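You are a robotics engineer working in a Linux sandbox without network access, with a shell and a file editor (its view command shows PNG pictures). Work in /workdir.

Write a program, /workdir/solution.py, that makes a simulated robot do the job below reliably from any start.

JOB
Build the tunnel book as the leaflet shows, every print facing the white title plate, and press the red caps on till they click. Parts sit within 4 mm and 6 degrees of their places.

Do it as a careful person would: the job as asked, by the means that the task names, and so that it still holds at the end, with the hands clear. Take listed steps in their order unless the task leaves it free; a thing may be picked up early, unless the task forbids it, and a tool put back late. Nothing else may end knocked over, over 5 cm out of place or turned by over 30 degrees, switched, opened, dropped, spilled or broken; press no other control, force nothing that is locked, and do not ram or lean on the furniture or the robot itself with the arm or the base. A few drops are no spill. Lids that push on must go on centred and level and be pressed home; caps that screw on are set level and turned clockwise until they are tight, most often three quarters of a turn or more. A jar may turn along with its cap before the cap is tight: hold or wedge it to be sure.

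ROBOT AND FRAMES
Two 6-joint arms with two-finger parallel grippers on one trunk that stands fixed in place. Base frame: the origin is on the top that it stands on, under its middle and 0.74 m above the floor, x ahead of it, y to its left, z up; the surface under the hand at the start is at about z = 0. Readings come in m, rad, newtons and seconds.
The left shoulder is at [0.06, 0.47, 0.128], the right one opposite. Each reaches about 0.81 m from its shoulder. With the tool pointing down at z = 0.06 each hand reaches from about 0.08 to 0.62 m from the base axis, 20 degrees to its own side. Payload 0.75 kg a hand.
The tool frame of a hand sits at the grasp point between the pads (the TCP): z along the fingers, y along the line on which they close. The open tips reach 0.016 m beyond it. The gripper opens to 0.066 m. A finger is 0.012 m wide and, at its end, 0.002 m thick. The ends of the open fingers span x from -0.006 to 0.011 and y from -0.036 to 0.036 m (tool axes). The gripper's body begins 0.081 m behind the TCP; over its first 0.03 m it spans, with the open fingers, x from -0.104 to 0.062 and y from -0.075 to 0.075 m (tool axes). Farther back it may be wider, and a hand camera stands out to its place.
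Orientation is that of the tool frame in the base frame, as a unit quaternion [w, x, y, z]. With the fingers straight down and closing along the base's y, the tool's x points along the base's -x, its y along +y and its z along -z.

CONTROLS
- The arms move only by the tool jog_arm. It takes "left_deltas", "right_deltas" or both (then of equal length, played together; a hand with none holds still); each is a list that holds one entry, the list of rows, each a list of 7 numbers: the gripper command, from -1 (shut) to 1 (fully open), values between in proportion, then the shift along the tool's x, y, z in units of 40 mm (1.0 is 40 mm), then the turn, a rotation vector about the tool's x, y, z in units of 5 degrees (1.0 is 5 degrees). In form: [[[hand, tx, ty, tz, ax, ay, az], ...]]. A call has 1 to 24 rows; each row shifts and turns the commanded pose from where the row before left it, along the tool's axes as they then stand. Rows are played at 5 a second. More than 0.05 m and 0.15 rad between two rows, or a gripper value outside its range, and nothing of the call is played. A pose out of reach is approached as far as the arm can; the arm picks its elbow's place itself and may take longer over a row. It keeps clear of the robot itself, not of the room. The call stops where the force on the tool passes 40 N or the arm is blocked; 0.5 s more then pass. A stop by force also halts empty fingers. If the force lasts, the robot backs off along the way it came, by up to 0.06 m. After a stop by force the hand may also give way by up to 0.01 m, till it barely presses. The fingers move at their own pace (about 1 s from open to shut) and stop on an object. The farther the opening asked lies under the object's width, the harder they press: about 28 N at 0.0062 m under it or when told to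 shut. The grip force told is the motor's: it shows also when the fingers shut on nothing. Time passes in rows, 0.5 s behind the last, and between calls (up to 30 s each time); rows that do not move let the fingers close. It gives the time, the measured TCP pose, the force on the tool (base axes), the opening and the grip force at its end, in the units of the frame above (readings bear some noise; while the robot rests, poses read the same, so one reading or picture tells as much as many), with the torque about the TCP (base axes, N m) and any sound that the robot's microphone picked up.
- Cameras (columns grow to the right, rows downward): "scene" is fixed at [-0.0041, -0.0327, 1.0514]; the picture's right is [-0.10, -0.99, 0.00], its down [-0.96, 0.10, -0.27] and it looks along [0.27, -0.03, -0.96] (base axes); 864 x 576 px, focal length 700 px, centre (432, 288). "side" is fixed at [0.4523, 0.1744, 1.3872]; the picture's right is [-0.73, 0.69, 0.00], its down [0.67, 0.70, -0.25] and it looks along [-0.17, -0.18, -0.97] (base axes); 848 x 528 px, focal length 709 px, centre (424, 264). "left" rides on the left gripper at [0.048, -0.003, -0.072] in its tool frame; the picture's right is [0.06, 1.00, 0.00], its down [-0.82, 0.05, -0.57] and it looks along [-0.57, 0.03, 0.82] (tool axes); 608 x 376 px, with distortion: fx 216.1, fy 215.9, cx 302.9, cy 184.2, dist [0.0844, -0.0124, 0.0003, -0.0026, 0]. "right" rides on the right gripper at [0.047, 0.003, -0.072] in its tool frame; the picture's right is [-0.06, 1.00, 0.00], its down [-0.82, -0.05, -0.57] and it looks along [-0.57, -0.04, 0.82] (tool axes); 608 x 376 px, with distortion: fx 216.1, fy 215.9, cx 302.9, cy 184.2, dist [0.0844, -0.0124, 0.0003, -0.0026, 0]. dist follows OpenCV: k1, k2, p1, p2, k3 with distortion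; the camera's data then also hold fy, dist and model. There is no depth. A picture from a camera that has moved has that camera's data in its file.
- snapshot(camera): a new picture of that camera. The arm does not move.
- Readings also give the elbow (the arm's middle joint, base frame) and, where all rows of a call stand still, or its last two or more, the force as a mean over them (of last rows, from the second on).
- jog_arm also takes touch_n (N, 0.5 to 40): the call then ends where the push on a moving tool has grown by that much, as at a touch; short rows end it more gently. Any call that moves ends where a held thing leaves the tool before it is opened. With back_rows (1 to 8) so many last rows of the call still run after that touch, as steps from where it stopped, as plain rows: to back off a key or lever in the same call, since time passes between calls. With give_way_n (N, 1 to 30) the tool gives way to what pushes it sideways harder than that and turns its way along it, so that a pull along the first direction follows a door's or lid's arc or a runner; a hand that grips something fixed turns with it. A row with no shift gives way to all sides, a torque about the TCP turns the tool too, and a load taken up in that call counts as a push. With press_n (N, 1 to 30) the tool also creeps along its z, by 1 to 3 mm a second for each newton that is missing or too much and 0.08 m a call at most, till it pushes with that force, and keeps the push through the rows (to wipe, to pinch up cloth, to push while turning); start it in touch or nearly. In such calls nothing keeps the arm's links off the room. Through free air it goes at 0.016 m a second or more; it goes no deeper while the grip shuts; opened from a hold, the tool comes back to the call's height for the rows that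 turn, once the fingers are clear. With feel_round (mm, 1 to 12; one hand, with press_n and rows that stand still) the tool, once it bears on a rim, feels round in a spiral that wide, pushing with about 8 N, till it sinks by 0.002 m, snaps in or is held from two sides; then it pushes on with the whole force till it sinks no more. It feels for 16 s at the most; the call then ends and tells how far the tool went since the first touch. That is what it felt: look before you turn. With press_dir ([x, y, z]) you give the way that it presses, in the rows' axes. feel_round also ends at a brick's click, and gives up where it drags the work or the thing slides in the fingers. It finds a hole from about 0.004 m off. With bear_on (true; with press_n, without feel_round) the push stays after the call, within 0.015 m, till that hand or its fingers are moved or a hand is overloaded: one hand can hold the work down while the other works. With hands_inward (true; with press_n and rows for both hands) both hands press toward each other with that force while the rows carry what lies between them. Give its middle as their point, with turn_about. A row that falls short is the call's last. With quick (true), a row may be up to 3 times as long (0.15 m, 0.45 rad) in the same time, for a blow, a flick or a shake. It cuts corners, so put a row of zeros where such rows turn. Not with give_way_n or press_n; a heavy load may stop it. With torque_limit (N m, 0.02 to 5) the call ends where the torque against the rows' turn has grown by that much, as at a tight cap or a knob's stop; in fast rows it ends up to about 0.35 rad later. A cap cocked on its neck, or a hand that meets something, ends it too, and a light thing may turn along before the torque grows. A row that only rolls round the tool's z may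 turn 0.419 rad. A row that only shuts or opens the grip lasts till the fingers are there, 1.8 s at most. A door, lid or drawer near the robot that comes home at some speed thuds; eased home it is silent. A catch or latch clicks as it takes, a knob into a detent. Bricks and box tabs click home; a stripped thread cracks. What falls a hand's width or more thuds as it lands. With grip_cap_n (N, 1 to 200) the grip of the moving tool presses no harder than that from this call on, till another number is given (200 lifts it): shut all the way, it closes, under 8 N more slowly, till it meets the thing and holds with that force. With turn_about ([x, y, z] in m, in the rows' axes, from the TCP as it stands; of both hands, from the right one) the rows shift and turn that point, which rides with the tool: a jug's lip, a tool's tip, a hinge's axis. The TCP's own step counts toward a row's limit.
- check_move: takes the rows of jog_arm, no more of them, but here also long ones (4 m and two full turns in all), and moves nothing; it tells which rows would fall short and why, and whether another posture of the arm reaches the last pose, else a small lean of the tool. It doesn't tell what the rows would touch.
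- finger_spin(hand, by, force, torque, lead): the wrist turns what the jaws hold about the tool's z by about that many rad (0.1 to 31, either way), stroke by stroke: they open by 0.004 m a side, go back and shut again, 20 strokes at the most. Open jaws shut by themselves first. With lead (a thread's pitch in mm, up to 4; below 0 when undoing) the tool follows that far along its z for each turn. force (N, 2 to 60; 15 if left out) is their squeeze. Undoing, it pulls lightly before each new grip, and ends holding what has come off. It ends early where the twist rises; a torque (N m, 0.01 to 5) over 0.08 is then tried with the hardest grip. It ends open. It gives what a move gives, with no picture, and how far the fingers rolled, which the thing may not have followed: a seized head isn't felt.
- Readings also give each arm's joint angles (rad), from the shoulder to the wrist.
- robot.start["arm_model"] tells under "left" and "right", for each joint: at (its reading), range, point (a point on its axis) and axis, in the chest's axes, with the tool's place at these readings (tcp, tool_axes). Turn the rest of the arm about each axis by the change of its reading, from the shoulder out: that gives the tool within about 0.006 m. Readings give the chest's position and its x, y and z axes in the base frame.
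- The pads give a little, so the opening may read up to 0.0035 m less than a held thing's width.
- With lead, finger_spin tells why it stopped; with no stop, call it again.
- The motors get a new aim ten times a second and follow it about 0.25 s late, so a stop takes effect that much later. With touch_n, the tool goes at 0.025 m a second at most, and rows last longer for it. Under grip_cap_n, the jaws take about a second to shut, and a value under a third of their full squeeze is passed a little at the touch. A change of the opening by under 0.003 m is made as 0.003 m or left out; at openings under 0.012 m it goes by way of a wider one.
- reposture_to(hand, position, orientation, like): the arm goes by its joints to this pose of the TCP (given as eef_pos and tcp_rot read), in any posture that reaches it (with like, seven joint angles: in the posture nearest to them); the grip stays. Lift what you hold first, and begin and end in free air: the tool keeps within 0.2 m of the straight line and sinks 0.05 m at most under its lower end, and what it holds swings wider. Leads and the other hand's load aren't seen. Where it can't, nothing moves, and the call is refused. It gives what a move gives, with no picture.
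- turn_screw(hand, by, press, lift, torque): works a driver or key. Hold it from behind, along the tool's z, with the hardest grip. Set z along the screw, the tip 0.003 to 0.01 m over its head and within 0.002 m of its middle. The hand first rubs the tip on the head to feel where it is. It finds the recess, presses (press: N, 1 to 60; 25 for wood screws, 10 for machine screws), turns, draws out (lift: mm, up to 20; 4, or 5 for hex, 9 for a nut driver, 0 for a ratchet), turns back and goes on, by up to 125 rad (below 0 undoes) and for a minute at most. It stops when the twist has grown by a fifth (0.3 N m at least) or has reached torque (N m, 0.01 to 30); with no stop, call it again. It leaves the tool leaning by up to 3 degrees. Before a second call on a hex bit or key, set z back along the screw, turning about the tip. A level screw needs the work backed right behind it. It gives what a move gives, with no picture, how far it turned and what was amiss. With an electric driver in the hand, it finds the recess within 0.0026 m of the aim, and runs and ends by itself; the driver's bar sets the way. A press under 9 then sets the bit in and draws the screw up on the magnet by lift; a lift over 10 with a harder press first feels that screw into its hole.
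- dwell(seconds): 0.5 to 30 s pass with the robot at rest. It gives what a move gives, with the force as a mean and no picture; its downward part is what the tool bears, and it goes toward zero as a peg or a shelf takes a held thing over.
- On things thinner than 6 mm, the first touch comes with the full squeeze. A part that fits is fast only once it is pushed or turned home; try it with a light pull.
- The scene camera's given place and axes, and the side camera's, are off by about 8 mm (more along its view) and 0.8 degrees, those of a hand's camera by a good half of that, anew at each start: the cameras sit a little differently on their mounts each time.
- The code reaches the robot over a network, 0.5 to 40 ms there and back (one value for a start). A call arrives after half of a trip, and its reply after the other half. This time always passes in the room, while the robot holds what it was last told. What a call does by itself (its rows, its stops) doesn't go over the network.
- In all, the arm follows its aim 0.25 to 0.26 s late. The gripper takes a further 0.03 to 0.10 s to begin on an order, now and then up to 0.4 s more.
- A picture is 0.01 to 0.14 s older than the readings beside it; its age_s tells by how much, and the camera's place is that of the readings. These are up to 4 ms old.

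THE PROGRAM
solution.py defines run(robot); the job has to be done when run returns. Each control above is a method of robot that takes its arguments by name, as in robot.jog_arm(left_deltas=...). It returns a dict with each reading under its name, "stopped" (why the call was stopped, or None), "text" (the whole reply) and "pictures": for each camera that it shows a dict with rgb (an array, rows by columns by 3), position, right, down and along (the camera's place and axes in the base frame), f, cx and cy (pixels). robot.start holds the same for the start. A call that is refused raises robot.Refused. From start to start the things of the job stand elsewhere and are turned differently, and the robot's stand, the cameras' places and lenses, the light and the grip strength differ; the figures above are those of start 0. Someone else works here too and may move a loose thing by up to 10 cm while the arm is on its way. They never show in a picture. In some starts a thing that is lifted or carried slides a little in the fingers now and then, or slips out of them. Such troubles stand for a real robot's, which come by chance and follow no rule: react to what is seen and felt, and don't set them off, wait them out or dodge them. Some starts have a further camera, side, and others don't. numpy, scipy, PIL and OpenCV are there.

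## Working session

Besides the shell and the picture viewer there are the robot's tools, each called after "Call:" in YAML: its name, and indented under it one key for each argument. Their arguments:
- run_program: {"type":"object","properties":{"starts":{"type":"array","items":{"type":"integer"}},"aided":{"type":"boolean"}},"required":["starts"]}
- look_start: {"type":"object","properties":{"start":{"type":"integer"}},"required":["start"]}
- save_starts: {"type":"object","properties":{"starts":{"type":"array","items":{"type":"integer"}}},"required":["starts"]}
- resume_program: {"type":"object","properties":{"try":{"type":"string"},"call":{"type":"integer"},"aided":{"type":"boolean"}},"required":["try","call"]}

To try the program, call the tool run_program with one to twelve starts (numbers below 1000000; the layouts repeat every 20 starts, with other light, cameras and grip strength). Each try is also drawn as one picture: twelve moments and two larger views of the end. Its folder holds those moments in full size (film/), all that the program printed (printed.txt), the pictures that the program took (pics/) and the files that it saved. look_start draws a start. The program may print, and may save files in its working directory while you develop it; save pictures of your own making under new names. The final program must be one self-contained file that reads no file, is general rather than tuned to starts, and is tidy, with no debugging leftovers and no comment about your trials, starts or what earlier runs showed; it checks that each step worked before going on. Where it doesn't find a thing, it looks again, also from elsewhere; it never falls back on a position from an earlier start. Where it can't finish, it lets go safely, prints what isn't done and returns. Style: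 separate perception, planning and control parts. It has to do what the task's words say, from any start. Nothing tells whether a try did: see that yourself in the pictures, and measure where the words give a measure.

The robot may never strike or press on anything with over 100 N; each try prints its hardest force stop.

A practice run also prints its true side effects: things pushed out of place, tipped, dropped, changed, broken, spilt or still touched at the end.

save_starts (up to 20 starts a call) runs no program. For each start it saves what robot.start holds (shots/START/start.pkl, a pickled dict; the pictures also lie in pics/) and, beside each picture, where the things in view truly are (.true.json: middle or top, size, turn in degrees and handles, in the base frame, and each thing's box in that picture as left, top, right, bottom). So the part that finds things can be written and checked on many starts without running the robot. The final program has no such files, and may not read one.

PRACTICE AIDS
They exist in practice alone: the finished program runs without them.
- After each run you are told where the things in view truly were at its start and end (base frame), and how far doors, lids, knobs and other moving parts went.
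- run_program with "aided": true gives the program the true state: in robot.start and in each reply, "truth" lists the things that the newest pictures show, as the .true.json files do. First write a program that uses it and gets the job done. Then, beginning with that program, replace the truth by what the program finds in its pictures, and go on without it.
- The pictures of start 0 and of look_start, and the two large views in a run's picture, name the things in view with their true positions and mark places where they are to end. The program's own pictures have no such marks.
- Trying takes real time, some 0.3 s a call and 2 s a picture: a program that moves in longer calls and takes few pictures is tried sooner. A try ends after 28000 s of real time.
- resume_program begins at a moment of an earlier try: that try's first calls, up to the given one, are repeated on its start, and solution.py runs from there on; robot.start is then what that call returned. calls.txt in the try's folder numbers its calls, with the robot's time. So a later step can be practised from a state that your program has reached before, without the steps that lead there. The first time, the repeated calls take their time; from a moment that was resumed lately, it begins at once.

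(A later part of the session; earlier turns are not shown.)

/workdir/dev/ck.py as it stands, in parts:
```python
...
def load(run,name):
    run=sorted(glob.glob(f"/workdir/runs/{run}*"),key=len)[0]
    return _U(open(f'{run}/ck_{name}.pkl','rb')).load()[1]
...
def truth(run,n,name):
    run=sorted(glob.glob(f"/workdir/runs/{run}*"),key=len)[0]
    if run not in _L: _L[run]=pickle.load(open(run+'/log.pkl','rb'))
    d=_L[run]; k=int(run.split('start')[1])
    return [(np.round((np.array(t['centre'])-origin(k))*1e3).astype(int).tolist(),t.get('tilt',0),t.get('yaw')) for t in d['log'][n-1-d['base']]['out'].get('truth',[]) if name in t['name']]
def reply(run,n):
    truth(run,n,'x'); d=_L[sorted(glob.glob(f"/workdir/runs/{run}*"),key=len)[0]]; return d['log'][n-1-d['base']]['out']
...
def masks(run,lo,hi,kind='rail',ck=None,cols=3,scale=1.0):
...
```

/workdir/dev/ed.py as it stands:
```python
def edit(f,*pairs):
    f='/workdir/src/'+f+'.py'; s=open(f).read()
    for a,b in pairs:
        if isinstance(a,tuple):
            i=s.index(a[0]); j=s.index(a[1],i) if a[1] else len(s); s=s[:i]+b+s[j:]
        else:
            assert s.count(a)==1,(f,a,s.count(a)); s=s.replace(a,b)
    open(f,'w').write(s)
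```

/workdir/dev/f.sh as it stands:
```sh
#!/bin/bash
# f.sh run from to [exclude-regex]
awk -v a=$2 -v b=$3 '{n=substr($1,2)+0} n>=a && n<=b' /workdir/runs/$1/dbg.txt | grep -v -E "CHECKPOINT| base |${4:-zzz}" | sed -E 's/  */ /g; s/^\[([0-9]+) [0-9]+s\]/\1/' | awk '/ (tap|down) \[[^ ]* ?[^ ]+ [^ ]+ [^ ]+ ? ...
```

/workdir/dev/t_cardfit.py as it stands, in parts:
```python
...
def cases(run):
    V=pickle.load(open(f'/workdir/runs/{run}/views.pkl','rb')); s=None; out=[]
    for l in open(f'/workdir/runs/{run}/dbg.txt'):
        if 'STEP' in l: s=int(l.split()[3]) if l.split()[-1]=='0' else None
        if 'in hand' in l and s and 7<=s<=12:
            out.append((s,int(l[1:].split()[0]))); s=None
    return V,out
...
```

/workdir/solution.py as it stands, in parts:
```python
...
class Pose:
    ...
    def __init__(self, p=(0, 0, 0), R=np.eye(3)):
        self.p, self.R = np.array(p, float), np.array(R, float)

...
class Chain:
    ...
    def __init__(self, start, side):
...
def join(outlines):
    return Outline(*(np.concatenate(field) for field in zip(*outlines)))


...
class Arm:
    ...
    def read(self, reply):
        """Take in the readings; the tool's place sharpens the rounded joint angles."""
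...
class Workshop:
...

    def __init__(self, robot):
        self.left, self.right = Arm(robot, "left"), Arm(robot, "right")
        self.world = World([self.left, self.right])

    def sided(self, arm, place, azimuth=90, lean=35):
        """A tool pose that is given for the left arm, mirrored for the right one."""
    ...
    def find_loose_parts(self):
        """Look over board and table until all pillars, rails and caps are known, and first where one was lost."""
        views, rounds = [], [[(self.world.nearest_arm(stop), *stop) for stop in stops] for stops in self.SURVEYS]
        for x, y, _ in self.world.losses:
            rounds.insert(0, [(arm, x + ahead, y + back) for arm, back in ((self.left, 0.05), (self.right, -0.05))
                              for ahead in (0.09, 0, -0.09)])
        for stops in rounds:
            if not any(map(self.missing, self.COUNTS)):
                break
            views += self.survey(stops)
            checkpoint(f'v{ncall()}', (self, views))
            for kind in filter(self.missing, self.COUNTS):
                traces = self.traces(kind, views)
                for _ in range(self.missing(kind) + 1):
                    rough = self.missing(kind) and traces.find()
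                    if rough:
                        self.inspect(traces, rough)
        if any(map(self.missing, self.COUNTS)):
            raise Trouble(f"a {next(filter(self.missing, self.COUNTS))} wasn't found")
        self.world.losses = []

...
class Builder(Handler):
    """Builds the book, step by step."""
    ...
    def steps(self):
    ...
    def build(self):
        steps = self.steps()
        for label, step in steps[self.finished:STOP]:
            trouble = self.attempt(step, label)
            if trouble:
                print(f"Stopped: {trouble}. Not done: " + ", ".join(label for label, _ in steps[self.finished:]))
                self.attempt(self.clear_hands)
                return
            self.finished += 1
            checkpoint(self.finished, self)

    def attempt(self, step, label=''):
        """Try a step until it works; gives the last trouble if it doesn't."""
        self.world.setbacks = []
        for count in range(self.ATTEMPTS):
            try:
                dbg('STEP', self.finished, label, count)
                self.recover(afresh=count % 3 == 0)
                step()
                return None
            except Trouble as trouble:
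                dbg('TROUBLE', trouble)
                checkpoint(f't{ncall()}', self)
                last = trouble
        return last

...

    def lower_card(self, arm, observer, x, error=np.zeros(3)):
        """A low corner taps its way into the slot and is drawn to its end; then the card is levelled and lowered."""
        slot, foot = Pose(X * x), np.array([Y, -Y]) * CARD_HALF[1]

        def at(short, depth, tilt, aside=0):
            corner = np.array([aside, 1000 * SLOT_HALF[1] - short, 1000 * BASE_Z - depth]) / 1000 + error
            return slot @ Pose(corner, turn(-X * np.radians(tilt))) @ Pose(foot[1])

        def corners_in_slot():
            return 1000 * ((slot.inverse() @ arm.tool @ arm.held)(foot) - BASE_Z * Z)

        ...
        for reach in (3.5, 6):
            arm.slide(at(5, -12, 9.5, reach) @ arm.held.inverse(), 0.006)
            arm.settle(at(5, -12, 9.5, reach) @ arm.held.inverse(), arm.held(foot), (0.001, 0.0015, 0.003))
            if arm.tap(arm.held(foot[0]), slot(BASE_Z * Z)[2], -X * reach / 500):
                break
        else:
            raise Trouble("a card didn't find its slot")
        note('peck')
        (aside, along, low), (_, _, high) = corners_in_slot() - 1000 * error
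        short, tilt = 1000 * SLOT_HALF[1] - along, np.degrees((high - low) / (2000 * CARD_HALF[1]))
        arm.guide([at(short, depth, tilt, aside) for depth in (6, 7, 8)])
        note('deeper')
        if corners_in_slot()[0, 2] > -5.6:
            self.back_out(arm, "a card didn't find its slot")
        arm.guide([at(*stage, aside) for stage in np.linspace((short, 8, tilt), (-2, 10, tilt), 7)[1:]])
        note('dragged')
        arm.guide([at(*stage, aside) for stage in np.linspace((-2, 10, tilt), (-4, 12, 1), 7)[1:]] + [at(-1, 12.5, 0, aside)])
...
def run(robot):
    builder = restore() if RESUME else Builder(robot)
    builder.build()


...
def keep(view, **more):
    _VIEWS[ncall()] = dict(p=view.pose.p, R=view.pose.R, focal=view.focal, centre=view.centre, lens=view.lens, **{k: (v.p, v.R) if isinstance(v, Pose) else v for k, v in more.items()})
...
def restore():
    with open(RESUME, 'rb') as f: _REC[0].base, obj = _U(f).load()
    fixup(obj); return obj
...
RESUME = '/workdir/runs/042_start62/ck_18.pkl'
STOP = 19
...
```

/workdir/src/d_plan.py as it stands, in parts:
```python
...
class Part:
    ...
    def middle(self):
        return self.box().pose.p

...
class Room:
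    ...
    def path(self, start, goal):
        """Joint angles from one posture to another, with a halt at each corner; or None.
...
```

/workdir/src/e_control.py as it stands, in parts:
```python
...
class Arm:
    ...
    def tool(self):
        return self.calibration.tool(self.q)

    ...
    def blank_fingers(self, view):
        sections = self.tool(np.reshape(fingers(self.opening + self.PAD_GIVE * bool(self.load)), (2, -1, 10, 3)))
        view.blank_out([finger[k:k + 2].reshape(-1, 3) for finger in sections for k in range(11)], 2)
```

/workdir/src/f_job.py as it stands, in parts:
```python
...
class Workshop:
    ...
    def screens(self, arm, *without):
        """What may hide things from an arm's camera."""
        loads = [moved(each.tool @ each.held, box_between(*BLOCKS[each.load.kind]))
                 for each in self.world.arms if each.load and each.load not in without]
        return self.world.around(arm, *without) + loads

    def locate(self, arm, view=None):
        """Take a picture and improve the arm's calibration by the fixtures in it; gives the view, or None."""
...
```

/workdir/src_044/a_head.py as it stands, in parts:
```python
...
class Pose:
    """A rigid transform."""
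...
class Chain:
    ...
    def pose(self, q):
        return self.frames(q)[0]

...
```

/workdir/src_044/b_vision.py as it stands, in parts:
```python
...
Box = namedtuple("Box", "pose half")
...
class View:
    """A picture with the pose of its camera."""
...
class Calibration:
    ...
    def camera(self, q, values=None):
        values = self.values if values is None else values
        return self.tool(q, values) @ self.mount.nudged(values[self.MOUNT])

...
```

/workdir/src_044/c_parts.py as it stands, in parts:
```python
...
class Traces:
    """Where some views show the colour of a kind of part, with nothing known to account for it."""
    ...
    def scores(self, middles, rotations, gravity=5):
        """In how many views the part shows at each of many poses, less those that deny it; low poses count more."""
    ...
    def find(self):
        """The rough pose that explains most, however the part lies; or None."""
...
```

```bash
cd /workdir && cat src/e_control.py; cat dev/lib.py
```

```text
# ======================================================================================
# Control: one arm, steered by its joints through the friction of its motors
# ======================================================================================

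class Trouble(Exception):
    """A step didn't go as it should."""


class Arm:
    """Moves one arm to true poses in the kit frame, works its gripper and takes its pictures."""

    ROW_SHIFT, ROW_TURN, MAX_ROWS = 0.04, np.radians(5), 24
    STIFFNESS = np.array([120.0, 125.0, 190.0, 12.0, 25.0, 15.0])
    PAD_GIVE = 0.0013

    def __init__(self, robot, side):
        self.robot, self.side = robot, side
        self.chain = Chain(robot.start, side)
        self.load = self.held = self.work = None
        self.read(robot.start)
        picture = robot.start["pictures"].get(side) or robot.snapshot(camera=side)["pictures"][side]
        axes = np.array([picture["right"], picture["down"], picture["along"]]).T
        mount = self.chain.pose(self.q).inverse() @ Pose(picture["position"], nearest_rotation(axes))
        self.calibration = Calibration(self.chain, mount)
        self.aim = self.q.copy()
        self.offset = np.zeros(6)
        self.grip = 1.0

    def read(self, reply):
        """Take in the readings; the tool's place sharpens the rounded joint angles."""
        q = np.array(reply[self.side + "_joint angles"])[Chain.USED]
        tool, jacobian = self.chain.jacobian(q)
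        rows = jacobian[:3]
        miss = np.array(reply[self.side + "_eef_pos"]) - tool.p
        self.q = q + rows.T @ np.linalg.solve(rows @ rows.T + 0.03 * np.eye(3), miss)
        self.opening = reply[self.side + "_opening"]
        self.force = np.array(reply[self.side + "_ft_force"])
        for sound in re.findall("snap|click|pop", "".join(re.findall("heard: .*", reply["text"]))) if self.work else ():
            self.work.snapped = sound != "pop"

    @property
    def tool(self):
        return self.calibration.tool(self.q)

    @property
    def shoulder(self):
        return self.calibration.kit().inverse()(self.chain.points[0])

    def shape(self):
        """Points on the hand and on what it carries, in the tool's frame."""
        points = hand_points(self.opening)
        return np.r_[points, self.held(self.load.points())] if self.load else points

    def holds(self, kind):
        return max(0.0005, WIDTHS[kind] - 0.0038) < self.opening < WIDTHS[kind] + 0.002

    def check_load(self):
        if not self.holds(self.load.kind):
            raise Trouble(f"a {self.load.kind} slipped out")

    def leverage(self, q):
        """The lever (m) with which the weights of wrist and hand bear on the shoulder."""
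        tool, points, axes = self.chain.frames(q)
        return np.cross(points[4] + tool((0, 0, -0.11)) - 2 * points[1], -Z) @ axes[1]

    def droop(self, q):
        """How far the joints come to rest from their aims, friction aside."""
        return self.offset + 1e-3 * np.array([0, 31 * self.leverage(q) - 5.5, 7, -2, 0, 0])

    def friction(self, q):
        """How far the joints trail their aims."""
        return 1e-3 * np.array([2.6, 5.5 + 15 * self.leverage(q), 8.2, 2.6, 4.1, 3.0])

    def synchronise(self):
        """Give the motors a known aim that holds the arm where it stands."""
        like = np.zeros(7)
        like[Chain.USED] = self.aim = self.q - self.droop(self.q)
        here = self.chain.pose(self.aim)
        x, y, z, w = Rotation.from_matrix(here.R).as_quat()
        try:
            self.read(self.robot.reposture_to(hand=self.side, position=here.p.tolist(), orientation=[w, x, y, z],
                                              like=like.tolist()))
        except self.robot.Refused as refusal:
            dbg('refused', refusal)
            return

    def play(self, aims):
        """Send the motors through these joint aims, one row each."""
        rows, last = [], self.chain.pose(self.aim)
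        for aim in aims:
            step = last.step_to(self.chain.pose(aim))
            pieces = int(max(np.linalg.norm(step[:3]) / 0.048, np.linalg.norm(step[3:]) / 0.145)) + 1
            for _ in range(pieces):
                shift, twist = step[:3] @ last.R / pieces, step[3:] @ last.R / pieces
                rows.append([self.grip, *(shift / self.ROW_SHIFT).tolist(), *(twist / self.ROW_TURN).tolist()])
                last = last.nudged(step / pieces)
        for first in range(0, len(rows), self.MAX_ROWS):
            reply = self.robot.jog_arm(**{self.side + "_deltas": [rows[first:first + self.MAX_ROWS]]})
            self.read(reply)
            if reply["stopped"] or "out of reach" in reply["text"]:
                self.synchronise()
                raise Trouble(f"the {self.side} arm stopped: {reply['stopped'] or 'out of reach'}")
        self.aim = np.array(aims[-1])

    def aims_along(self, path):
        """The motors' aims that take the joints along a path, each led by its friction."""
        if not path or any(q is None for q in path):
            raise Trouble(f"the {self.side} arm has no way there")
        aims, reached, heading = [], self.q.copy(), np.zeros(6)
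        for q in path:
            moving = np.abs(q - reached) > 1e-3
            heading[moving] = np.sign(q - reached)[moving]
            reached[moving] = q[moving]
            aims.append(q - self.droop(q) + heading * self.friction(q))
        return aims

    def follow(self, path, free=True):
        """Drive the joints along a path. In free air, learn from the miss."""
        aims = self.aims_along(path)
        self.play(aims + aims[-1:] * (len(path) > 1))
        if free:
            self.offset += 0.5 * np.clip(self.q - path[-1], -0.015, 0.015)

    def slide(self, goal, pace=0.025, free=True):
        self.follow(tool_line(self.calibration, self.q, goal, pace), free)

    def guide(self, poses):
        """Lead the held part through these poses, in touch with the work."""
        self.follow([self.calibration.solve(pose @ self.held.inverse(), self.q) for pose in poses], False)

    def settle(self, goal, points, tolerance, tries=6):
        """Bring these points of the tool to where they are at the goal, within a tolerance along each axis."""
        for count in range(tries):
            if (np.abs(self.tool(points) - goal(points)) < tolerance).all():
                break
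            self.follow([self.calibration.solve(goal, self.q)])
        dbg('    settled', count, ((self.tool(points) - goal(points)) * 1e3).ravel())

    def work_in(self, goal, tolerance):
        """Settle the tool against a resistance, and then take back the extra push that this needed."""
        offset = self.offset.copy()
        self.settle(goal, [np.zeros(3)], tolerance, 3)
        self.offset = offset
        self.follow([self.calibration.solve(goal, self.q)], False)

    def turn_for(self, joint, point, shift):
        """The turn of a single joint that moves a point of the tool along a shift by its length."""
        nudge = np.eye(6)[joint] * 1e-3
        return nudge * (shift @ shift) / (shift @ (self.calibration.tool(self.q + nudge)(point) - self.tool(point)))

    def swing(self, point, shift):
        """Drag a point of the tool sideways by the shoulder's turn alone, so that it keeps its height."""
        sweep = self.turn_for(0, point, shift)
        self.play([self.aim + sweep * share + np.sign(sweep) * self.friction(self.q) for share in (0.25, 0.5, 0.75, 1)])

    def start_down(self, point, sweep=0.0):
        """Take up the shoulder's friction for a way down and a sweep; gives its turn for a millimetre of the way down."""
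        down = self.turn_for(1, point, -0.001 * Z)
        ways = np.sign(down + sweep)
        aim = np.where(ways, self.q - self.droop(self.q) + ways * self.friction(self.q), self.aim)
        self.play([aim + down * k for k in (2, 4, 6)])
        return down

    def touch_down(self, point, level):
        """Lower a point of the tool by the shoulder alone until it bears on a level; tells whether it does.

        A halt well above the level may be friction, so it has to last longer to count.
        """
        down, heights = self.start_down(point), [np.inf] * 5 + [self.tool(point)[2]]
        while heights[-1] > level - 0.008 and len(heights) < 25:
            if heights[-3 if heights[-1] < level + 0.0015 else -6] - heights[-1] < 0.001:
                return True
            self.play([self.aim + 1.5 * down])
            heights.append(self.tool(point)[2])
            dbg('    down', self.tool(point) * 1e3)
        return False

    def tap(self, point, level, shift):
        """Tap a point of the tool on a surface, step by step along a shift, until it sinks in; tells whether it did.

        Only the shoulder's two joints move, so that the friction of the others doesn't scatter the taps.
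        The load gives a little in the fingers at each tap, so a small gain in depth counts only if it's sudden.
        """
        sweep = self.turn_for(0, point, shift)
        down = self.start_down(point, sweep)
        low = self.aim + down * (1000 * (self.tool(point)[2] - level) + 5)
        high, depths = low - 11 * down - 2 * np.sign(down) * self.friction(self.q), [np.inf]
        for share in np.arange(0, 1.01, 0.0008 / np.linalg.norm(shift)):
            self.play([aim + sweep * share for aim in (high, high, low - 6 * down, low - 3 * down, low)][2 * (share == 0):])
            dbg('    tap', self.tool(point) * 1e3)
            depths.append(level - self.tool(point)[2])
            if depths[-1] > np.clip(depths[-2] + 0.0012, 0.0028, 0.0038):
                return True
        self.play([high + sweep] * 2)
        return False

    def press(self, part, touching):
        """Push the fingertips down on a part ever harder by the shoulder, with the other joints held, until it snaps home.

        They don't halt at the first touch, so that they follow a part that gives at once.
        """
        path = tool_line(self.calibration, self.q, touching, 0.002)
        lead, q, trim, least, self.work = self.aims_along(path), path[-1], np.zeros(6), 12.5 * part.snapped, part
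        tool, jacobian = self.chain.jacobian(q)
        levers = -jacobian.T @ np.r_[Z, np.cross(tool.R[:, 2] * TIP, Z)]
        resting = q - self.droop(q) + np.clip(20 * levers, -1, 1) * self.friction(q)
        for force in np.arange(5, 33, 2.5):
            self.play(lead + [resting + levers * push / self.STIFFNESS + trim for push in (force - 1.5, force)])
            lead = []
            dbg('  push', force, (self.tool.p - self.calibration.tool(q).p) * 1e3, self.force, part.snapped)
            part.pressed = part.snapped and force >= least
            if part.pressed or np.linalg.norm(self.force) > 35 or self.tool.p[2] < self.calibration.tool(q).p[2] - 0.008:
                break
            trim += 0.6 * (q - self.q) * (1, 0, 1, 1, 1, 1)
        self.play([self.aim + (self.q - self.droop(self.q) - self.aim) * share for share in (0.5, 1, 1)])

    def set_opening(self, width):
        grip = float(np.clip(2 * width / OPEN - 1, -1, 1))
        if grip != self.grip:
            self.grip = grip
            self.play([self.aim])

    def look(self):
        picture = self.robot.snapshot(camera=self.side)["pictures"][self.side]
        view = View(picture, self.calibration.camera(self.q))
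        self.blank_fingers(view)
        return view

    def blank_fingers(self, view):
        sections = self.tool(np.reshape(fingers(self.opening + self.PAD_GIVE * bool(self.load)), (2, -1, 10, 3)))
        view.blank_out([finger[k:k + 2].reshape(-1, 3) for finger in sections for k in range(11)], 2)
import pickle, json, sys, os, glob, time
sys.path.insert(0,'/workdir/dev')
from mont import mont
for _f in ('a_head','b_vision','c_parts','d_plan'):
    exec(compile(open(f'/workdir/src/{_f}.py').read(), _f, 'exec'))
np.set_printoptions(precision=2, suppress=True, linewidth=200)
def load_pic(path):
    d=json.load(open(path.replace('.png','.json'))); d['rgb']=cv2.imread(path)[...,::-1].copy(); return d
def pic_pose(d):
    return Pose(d['position'], nearest_rotation(np.array([d['right'],d['down'],d['along']]).T))
class Canvas:
    def __init__(s, view, scale=2, crop=None, gamma=1.0):
        s.v=view; s.k=scale; h,w=view.rgb.shape[:2]; s.c=crop or (0,0,w,h)
        x0,y0,x1,y1=s.c
        im=view.rgb[y0:y1,x0:x1,::-1]
        if gamma!=1: im=(255*(im/255.)**gamma).astype(np.uint8)
        s.im=cv2.resize(im,None,fx=scale,fy=scale,interpolation=cv2.INTER_CUBIC)
    def px(s,p): return (np.asarray(p)-s.c[:2]+0.5)*s.k-0.5
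    def dots(s,P,col=(0,255,0),r=1,pix=False):
        for u in s.px(P if pix else s.v.project(P)): 
            if np.abs(u).max()<1e4: cv2.circle(s.im,tuple(int(round(x)) for x in u),r,col,-1)
    def seg(s,a,b,col=(0,255,0)):
        P=s.px(s.v.project(np.linspace(a,b,8)))
        cv2.polylines(s.im,[np.clip(P,-5000,5000).round().astype(np.int32)],False,col,1,cv2.LINE_AA)
    def corners(s,C,col=(0,255,0)):
        for i in range(8):
            for b in (1,2,4):
                if not i&b: s.seg(C[i],C[i|b],col)
    def box(s,pose,low,high,col=(0,255,0)):
        s.corners(pose(np.array([(x,y,z) for x in (low[0],high[0]) for y in (low[1],high[1]) for z in (low[2],high[2])])),col)
    def save(s,n='a'): cv2.imwrite(f'/workdir/v/{n}.png',s.im)
_V={}
def kept(run,n):
    run=sorted(glob.glob(f"/workdir/runs/{run}*"),key=len)[0]
    if run not in _V: _V[run]=pickle.load(open(run+'/views.pkl','rb'))
    d=_V[run][n]
    v=View(dict(rgb=cv2.imread(run+'/im/%04d.png'%n)[...,::-1].copy(),f=d['focal'][0],fy=d['focal'][1],cx=d['centre'][0],cy=d['centre'][1],dist=d['lens']),Pose(d['p'],d['R']))
    v.more={k:(Pose(*x) if isinstance(x,tuple) and len(x)==2 and np.shape(x[1])==(3,3) else x) for k,x in d.items()}
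    return v
def ring(c,r,n=40,R=np.eye(3)):
    a=np.arange(n)*2*np.pi/n; return np.asarray(c)+np.c_[np.cos(a),np.sin(a),0*a]*r@R.T
```

```bash
cd /workdir && python3 - <<'E'
exec(open('/workdir/dev/ed.py').read())
edit('f_job',
 ("def lower_card(self, arm, observer, x, error=np.zeros(3)):","def lower_card(self, arm, observer, x):"),
 (" / 1000 + error\n"," / 1000\n"),
 ("corners_in_slot() - 1000 * error","corners_in_slot()"))
E
cat > dev/final.py <<'E'
"""Builds the clean solution.py from src/."""
import re, ast, sys
s = ''.join(open(f'/workdir/src/{f}.py').read() for f in ('a_head', 'b_vision', 'c_parts', 'd_plan', 'e_control', 'f_job'))
s = re.sub(r"        def note\(label\):\n.*\n\n", "", s)
s = re.sub(r"(?m)^ *(dbg|keep|checkpoint|note)\(.*\n", "", s)
for a, b in [("steps[self.finished:STOP]", "steps[self.finished:]"), ("self.attempt(step, label)", "self.attempt(step)"),
             ("def attempt(self, step, label=''):", "def attempt(self, step):"),
             ("for count in range(tries):", "for _ in range(tries):"), (" as refusal:", ":"),
             ("    builder = restore() if RESUME else Builder(robot)\n    builder.build()\n", "    Builder(robot).build()\n"),
             ("""    def __init__(self, robot):
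        super().__init__(robot)
        self.finished = 0

""", ""),
             ("for label, step in steps[self.finished:]:", "for finished, (_, step) in enumerate(steps):"),
             ("steps[self.finished:]", "steps[finished:]"), ("            self.finished += 1\n", "")]:
    assert s.count(a) == 1, (a, s.count(a))
    s = s.replace(a, b)
tree = ast.parse(s)
for word in ('dbg', 'keep(', 'checkpoint', 'RESUME', 'STOP', 'ncall', 'truth', 'open('):
    assert word not in s, word
open(sys.argv[1] if len(sys.argv) > 1 else '/workdir/solution.py', 'w').write(s)
print(len(s.splitlines()), 'lines; longest', max(map(len, s.splitlines())))
E
python3 dev/final.py && python3 -m pyflakes solution.py 2>&1 | head; python3 -c "import solution"; tail -5 solution.py
```

```text
2270 lines; longest 135
python3.13: No module named pyflakes
                raise Trouble("a cap didn't click")


def run(robot):
    Builder(robot).build()
```

```bash
cd /workdir && grep -c " pull " runs/*/dbg.txt | grep -v ":0"; grep -H "LOST" runs/*/dbg.txt | grep -v -E "04[3-6]_" | cut -c1-120; ls runs | tail -5; ls runs/045_start54/ck_v* runs/046_start62/ck_v*; python3 - <<'E'
exec(open('/workdir/dev/ck.py').read())
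masks('046_start62',588,629,cols=4,scale=0.75)
E
```

```text
runs/038_start1/dbg.txt:40
runs/038_start6/dbg.txt:5
runs/040_start44/dbg.txt:1
runs/042_start45/dbg.txt:5
runs/043_start70/dbg.txt:5
runs/045_start54/dbg.txt:7
runs/037_start10/dbg.txt:[436 612s] LOST rail 0.00
runs/037_start15/dbg.txt:[428 603s] LOST rail 0.00
runs/040_start45/dbg.txt:[523 773s] LOST rail 0.00
runs/042_start45/dbg.txt:[518 763s] LOST rail 0.00
runs/042_start56/dbg.txt:[79 150s] LOST rail 0.00
runs/042_start70/dbg.txt:[540 796s] LOST rail 0.00
042_start70
043_start70
044_start70
045_start54
046_start62
runs/045_start54/ck_v525.pkl
runs/045_start54/ck_v567.pkl
runs/045_start54/ck_v609.pkl
runs/045_start54/ck_v655.pkl
runs/045_start54/ck_v697.pkl
runs/045_start54/ck_v739.pkl
runs/046_start62/ck_v564.pkl
runs/046_start62/ck_v601.pkl
runs/046_start62/ck_v610.pkl
runs/046_start62/ck_v627.pkl
runs/046_start62/ck_v659.pkl
```

View /workdir/v/a.png

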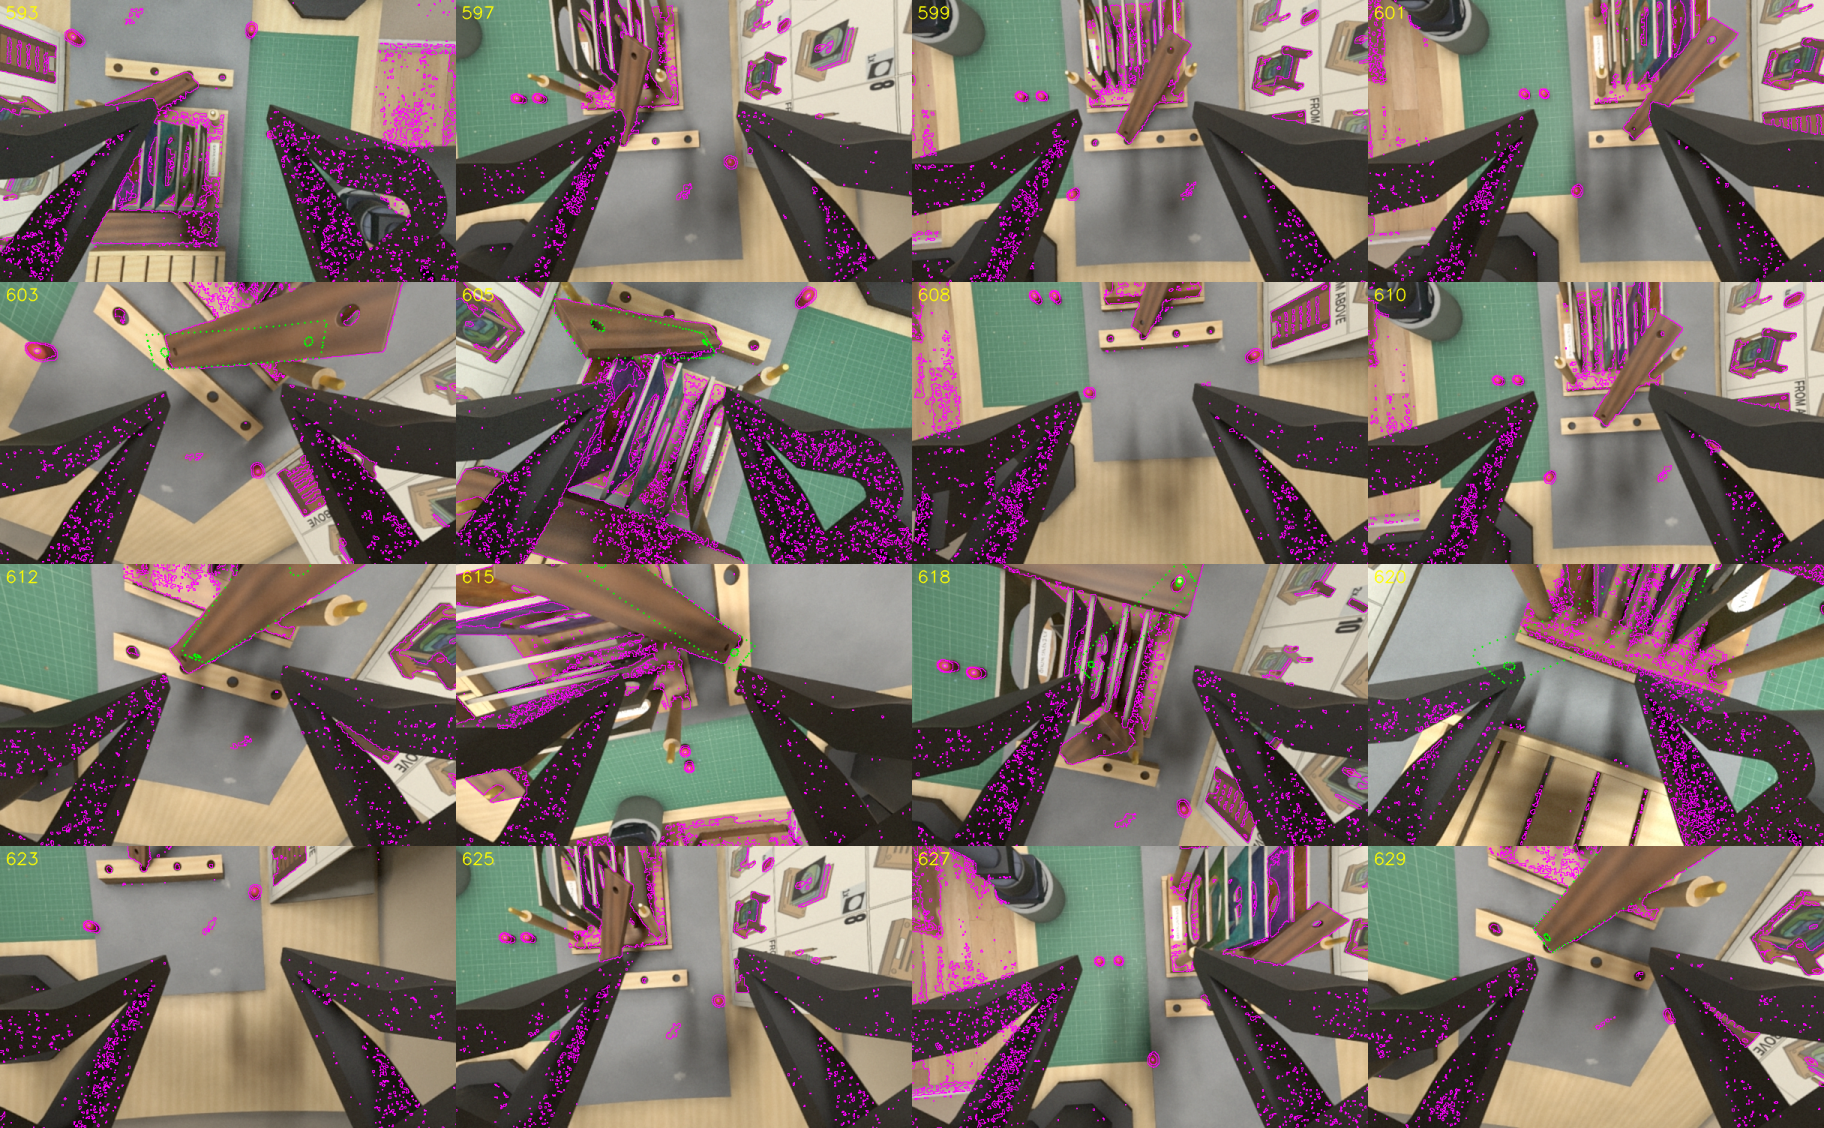

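```bash
cd /workdir && for r in 037_start10:430:470 037_start15:425:460 040_start45:523:560 042_start45:518:545 042_start56:79:100 042_start70:540:565; do IFS=: read a b c <<< "$r"; echo "== $a $(ls runs/$a | grep ck_t | tr '\n' ' ')"; dev/f.sh $a $b $c " go |settled|STEP" | grep -E "locate|inspect|before|TROUBLE" | cut -c1-60 | awk '{printf "%s %s %s | ", $1, $2, ($2=="locate"? $3" "$4"/"$5 : "")}'; echo; done; python3 - <<'E'
exec(open('/workdir/dev/ck.py').read())
print([t for t in reply('046_start62',601)['truth'] if 'rail' in t['name']])
E
```

```text
== 037_start10 ck_t436.pkl ck_t479.pkl ck_t518.pkl ck_t550.pkl ck_t582.pkl ck_t614.pkl ck_t646.pkl ck_t671.pkl 
436 TROUBLE  | 441 locate right 69/95 | 443 locate right 103/126 | 445 inspect  | 448 inspect  | 452 locate right 61/74 | 454 locate right 84/102 | 456 locate right 58/82 | 459 inspect  | 461 inspect  | 464 locate left 91/109 | 466 locate left 62/100 | 470 locate right 32/36 | 
== 037_start15 ck_t383.pkl ck_t394.pkl ck_t405.pkl ck_t428.pkl ck_t523.pkl 
428 TROUBLE  | 431 locate right 68/94 | 433 locate right 105/127 | 436 inspect  | 438 inspect  | 440 locate right 61/73 | 442 locate right 91/99 | 444 locate right 55/82 | 446 inspect  | 451 before  | 
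== 040_start45 ck_t223.pkl ck_t523.pkl ck_t558.pkl 
523 TROUBLE  | 526 locate right 87/101 | 528 locate right 127/139 | 530 locate right 74/74 | 532 locate right 92/102 | 534 locate right 77/90 | 538 inspect  | 542 inspect  | 545 inspect  | 547 inspect  | 551 locate left 89/112 | 553 locate left 70/90 | 556 inspect  | 558 inspect  | 558 TROUBLE  | 558 TROUBLE  | 558 TROUBLE  | 558 TROUBLE  | 558 TROUBLE  | 558 TROUBLE  | 558 TROUBLE  | 
== 042_start45 ck_t518.pkl ck_t568.pkl ck_t699.pkl 
518 TROUBLE  | 521 locate right 82/96 | 523 locate right 129/138 | 527 inspect  | 529 inspect  | 538 inspect  | 
== 042_start56 ck_t455.pkl ck_t79.pkl 
79 TROUBLE  | 82 locate right 85/94 | 84 locate right 295/302 | 86 inspect  | 90 before  | 
== 042_start70 ck_t498.pkl ck_t508.pkl ck_t540.pkl 
540 TROUBLE  | 543 locate right 86/100 | 545 locate right 127/130 | 547 inspect  | 555 before  | 
[{'name': 'top rail', 'centre': [0.349, -0.171, 0.097], 'size': [0.032, 0.172, 0.009], 'yaw': 142.0, 'tilt': 42, 'foot_top_z': [0.036, 0.157]}, {'name': 'top rail', 'centre': [0.334, -0.011, 0.135], 'size': [0.032, 0.172, 0.009], 'yaw': 90.0, 'tilt': 0, 'foot_top_z': [0.131, 0.14]}]
```

```bash
cd /workdir && cat > dev/cases.py <<'E'
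exec(open('/workdir/dev/ck.py').read())
def dbg(*a): pass
def replay(run, ck, lo, hi, kind='rail'):
    """views (n, view, boxes) of a call range, with loose parts of that kind forgotten if they aren't where the truth has them"""
    B = load(run, ck); B.world.__dict__.setdefault('losses', []); out = []
    full = sorted(glob.glob(f"/workdir/runs/{run}*"), key=len)[0]
    for a in B.world.arms:
        a.work = None
        if a.load: B.world.parts.remove(a.load); a.load = None
    first = True
    for n in range(lo, hi + 1):
        r = reply(run, n)
        for a in B.world.arms:
            if a.side + '_joint angles' in r: a.read(r)
        if not os.path.exists(full + '/im/%04d.png' % n): continue
        tr = truth(run, n, kind)
        if first:
            for p in list(B.world.parts):
                if p.kind == kind and not p.built and all(np.linalg.norm(p.middle() * 1e3 - t[0]) > 10 for t in tr) and len(tr) > 1: B.world.parts.remove(p)
            first = False
        (side, pic), = r['pictures'].items(); a = getattr(B, side)
        v = View(dict(pic, rgb=cv2.imread(full + '/im/%04d.png' % n)[..., ::-1].copy()), a.calibration.camera(a.q)); a.blank_fingers(v)
        if not B.locate(a, v): v.pose = a.calibration.camera(a.q)
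        out.append(dict(n=n, rgb=v.rgb, pic=pic, pose=(v.pose.p, v.pose.R), range=v.range.astype(np.float16), boxes=[(b.pose.p, b.pose.R, b.half) for b in B.screens(a)], truth=tr, close=abs(a.tool.p[2] - 0.25) > 0.01))
    return dict(run=run, known=[(p.pose.p, p.pose.R) for p in B.world.parts if p.kind == kind], views=out)
def unpack(c):
    vs = []
    for d in c['views']:
        v = View(dict(d['pic'], rgb=d['rgb']), Pose(*d['pose'])); v.range = d['range'].astype(np.float32); v.n = d['n']; v.close = d['close']
        vs.append((v, [Box(Pose(p, R), h) for p, R, h in d['boxes']]))
    known = [Pose(*k) for k in c['known']]
    tr = [t for d in c['views'] for t in d['truth'] if all(np.linalg.norm(k.p * 1e3 - t[0]) > 15 for k in known)]
    return vs, known, tr[0] if tr else None
def store(name, *a, **k):
    os.makedirs('/workdir/dev/cases', exist_ok=True); c = replay(*a, **k); pickle.dump(c, open(f'/workdir/dev/cases/{name}.pkl', 'wb'))
    print(name, [(d['n'], 'c' * int(d['close'])) for d in c['views']], len(c['known']), unpack(c)[2])
def case(name): return unpack(pickle.load(open(f'/workdir/dev/cases/{name}.pkl', 'rb')))
E
grep -h -E "DROP|FELL|CHECKPOINT t" runs/045_start54/dbg.txt runs/046_start62/dbg.txt | grep CHECK | awk '{printf "%s ", $4}'; echo
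python3 - <<'E'
exec(open('/workdir/dev/cases.py').read())
store('a10','037_start10','t436',437,466)
store('a15','037_start15','t428',429,446)
store('b45','040_start45','t523',524,558)
store('c45','042_start45','t518',519,529)
store('c56','042_start56','t79',80,86)
store('c70','042_start70','t540',541,547)
E
```

```text
t510 t553 t595 t641 t683 t725 t792 t836 t557 t588 t647 t667 t667 t667 t667 t667 
a10 [(441, ''), (443, ''), (445, 'c'), (448, 'c'), (452, ''), (454, ''), (456, ''), (459, 'c'), (461, 'c'), (464, ''), (466, '')] 1 ([108, -159, 41], 4, 24.0)
a15 [(431, ''), (433, ''), (436, 'c'), (438, 'c'), (440, ''), (442, ''), (444, ''), (446, 'c')] 1 ([-186, 110, 5], 0, -1.0)
b45 [(526, ''), (528, ''), (530, ''), (532, ''), (534, ''), (538, 'c'), (542, 'c'), (545, 'c'), (547, 'c'), (551, ''), (553, ''), (556, 'c'), (558, 'c')] 1 ([-69, 39, 99], 67, 90.0)
c45 [(521, ''), (523, ''), (527, 'c'), (529, 'c')] 1 ([-181, 9, 5], 0, -2.0)
c56 [(82, ''), (84, ''), (86, 'c')] 1 ([0, -271, 23], 0, -90.0)
c70 [(543, ''), (545, ''), (547, 'c')] 1 ([2, -336, 23], 0, -91.0)
```

```bash
cd /workdir && python3 - <<'E'
exec(open('/workdir/dev/cases.py').read())
store('d54pins','045_start54','t510',511,528)
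store('d54lane','045_start54','t725',726,743)
store('d62hold','046_start62','t557',558,566)
store('d62lean','046_start62','t588',589,605)
store('d62lean2','046_start62','t647',648,667)
import time
for nm in 'a10 a15 b45 c45 c56 c70 d54pins d54lane d62hold d62lean d62lean2'.split():
    vs,known,tr=case(nm); t=time.time()
    T=Traces('rail',known,[x for x in vs if not x[0].close]); r=T.find()
    print(nm,len(T.maps),tr, r and (r(Z*0.0045)*1e3,r.R[:,0],r.R[:,2], T.scores(r([T.block.pose.p]),r.R[None],0)), round(time.time()-t,1))
E
```

```text
d54pins [(513, ''), (515, ''), (517, ''), (521, ''), (523, ''), (525, ''), (527, 'c')] 1 ([0, 68, 135], 0, 90.0)
d54lane [(728, ''), (730, ''), (732, ''), (735, ''), (737, ''), (739, ''), (741, 'c')] 1 ([4, 144, 23], 0, 92.0)
d62hold [(560, ''), (562, ''), (564, ''), (566, 'c')] 1 ([18, -157, 41], 0, -91.0)
d62lean [(593, ''), (597, ''), (599, ''), (601, ''), (603, 'c'), (605, 'c')] 1 ([14, -91, 97], 42, 142.0)
d62lean2 [(651, ''), (655, ''), (657, ''), (659, ''), (661, 'c'), (663, 'c'), (667, 'c')] 1 ([19, -98, 89], 41, 151.0)
a10 7 ([108, -159, 41], 4, 24.0) (array([ 107.83, -155.89,   38.89]), array([ 0.41, -0.91, -0.03]), array([-0.07, -0.06,  1.  ]), array([2.16])) 3.8
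a15 5 ([-186, 110, 5], 0, -1.0) (array([-184.79,  112.86,    8.04]), array([-0.03, -1.  ,  0.01]), array([-0.45,  0.02,  0.89]), array([1.35])) 3.1
b45 7 ([-69, 39, 99], 67, 90.0) (array([28.41, -5.78, 67.15]), array([0.02, 1.  , 0.03]), array([ 0.11, -0.04,  0.99]), array([0.61])) 3.6
c45 2 ([-181, 9, 5], 0, -2.0) (array([-157.09,  -88.01,   57.23]), array([-0.32,  0.59, -0.74]), array([-0.83,  0.2 ,  0.52]), array([1.33])) 1.1
c56 2 ([0, -271, 23], 0, -90.0) (array([  -0.71, -271.17,   23.72]), array([ 1., -0., -0.]), array([ 0.  , -0.01,  1.  ]), array([1.74])) 0.9
c70 2 ([2, -336, 23], 0, -91.0) (array([   2.51, -335.68,   23.84]), array([ 1., -0., -0.]), array([ 0.  , -0.01,  1.  ]), array([1.94])) 1.0
d54pins 6 ([0, 68, 135], 0, 90.0) (array([  0.38,  67.65, 135.06]), array([-1.  ,  0.  ,  0.01]), array([0.01, 0.06, 1.  ]), array([3.59])) 3.4
d54lane 6 ([4, 144, 23], 0, 92.0) (array([  4.14, 144.34,  23.3 ]), array([-1.  , -0.03,  0.01]), array([0.01, 0.03, 1.  ]), array([5.26])) 3.0
d62hold 3 ([18, -157, 41], 0, -91.0) (array([  18.48, -158.48,   39.16]), array([ 1.  , -0.01, -0.  ]), array([ 0.  , -0.17,  0.99]), array([1.48])) 1.2
d62lean 4 ([14, -91, 97], 42, 142.0) (array([ 13.44, -93.06,  94.28]), array([0.42, 0.45, 0.79]), array([ 0.41, -0.87,  0.28]), array([2.08])) 1.7
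d62lean2 4 ([19, -98, 89], 41, 151.0) (array([ 18.04, -96.15,  91.93]), array([-0.4 , -0.4 , -0.83]), array([ 0.27, -0.91,  0.31]), array([1.99])) 1.8
```

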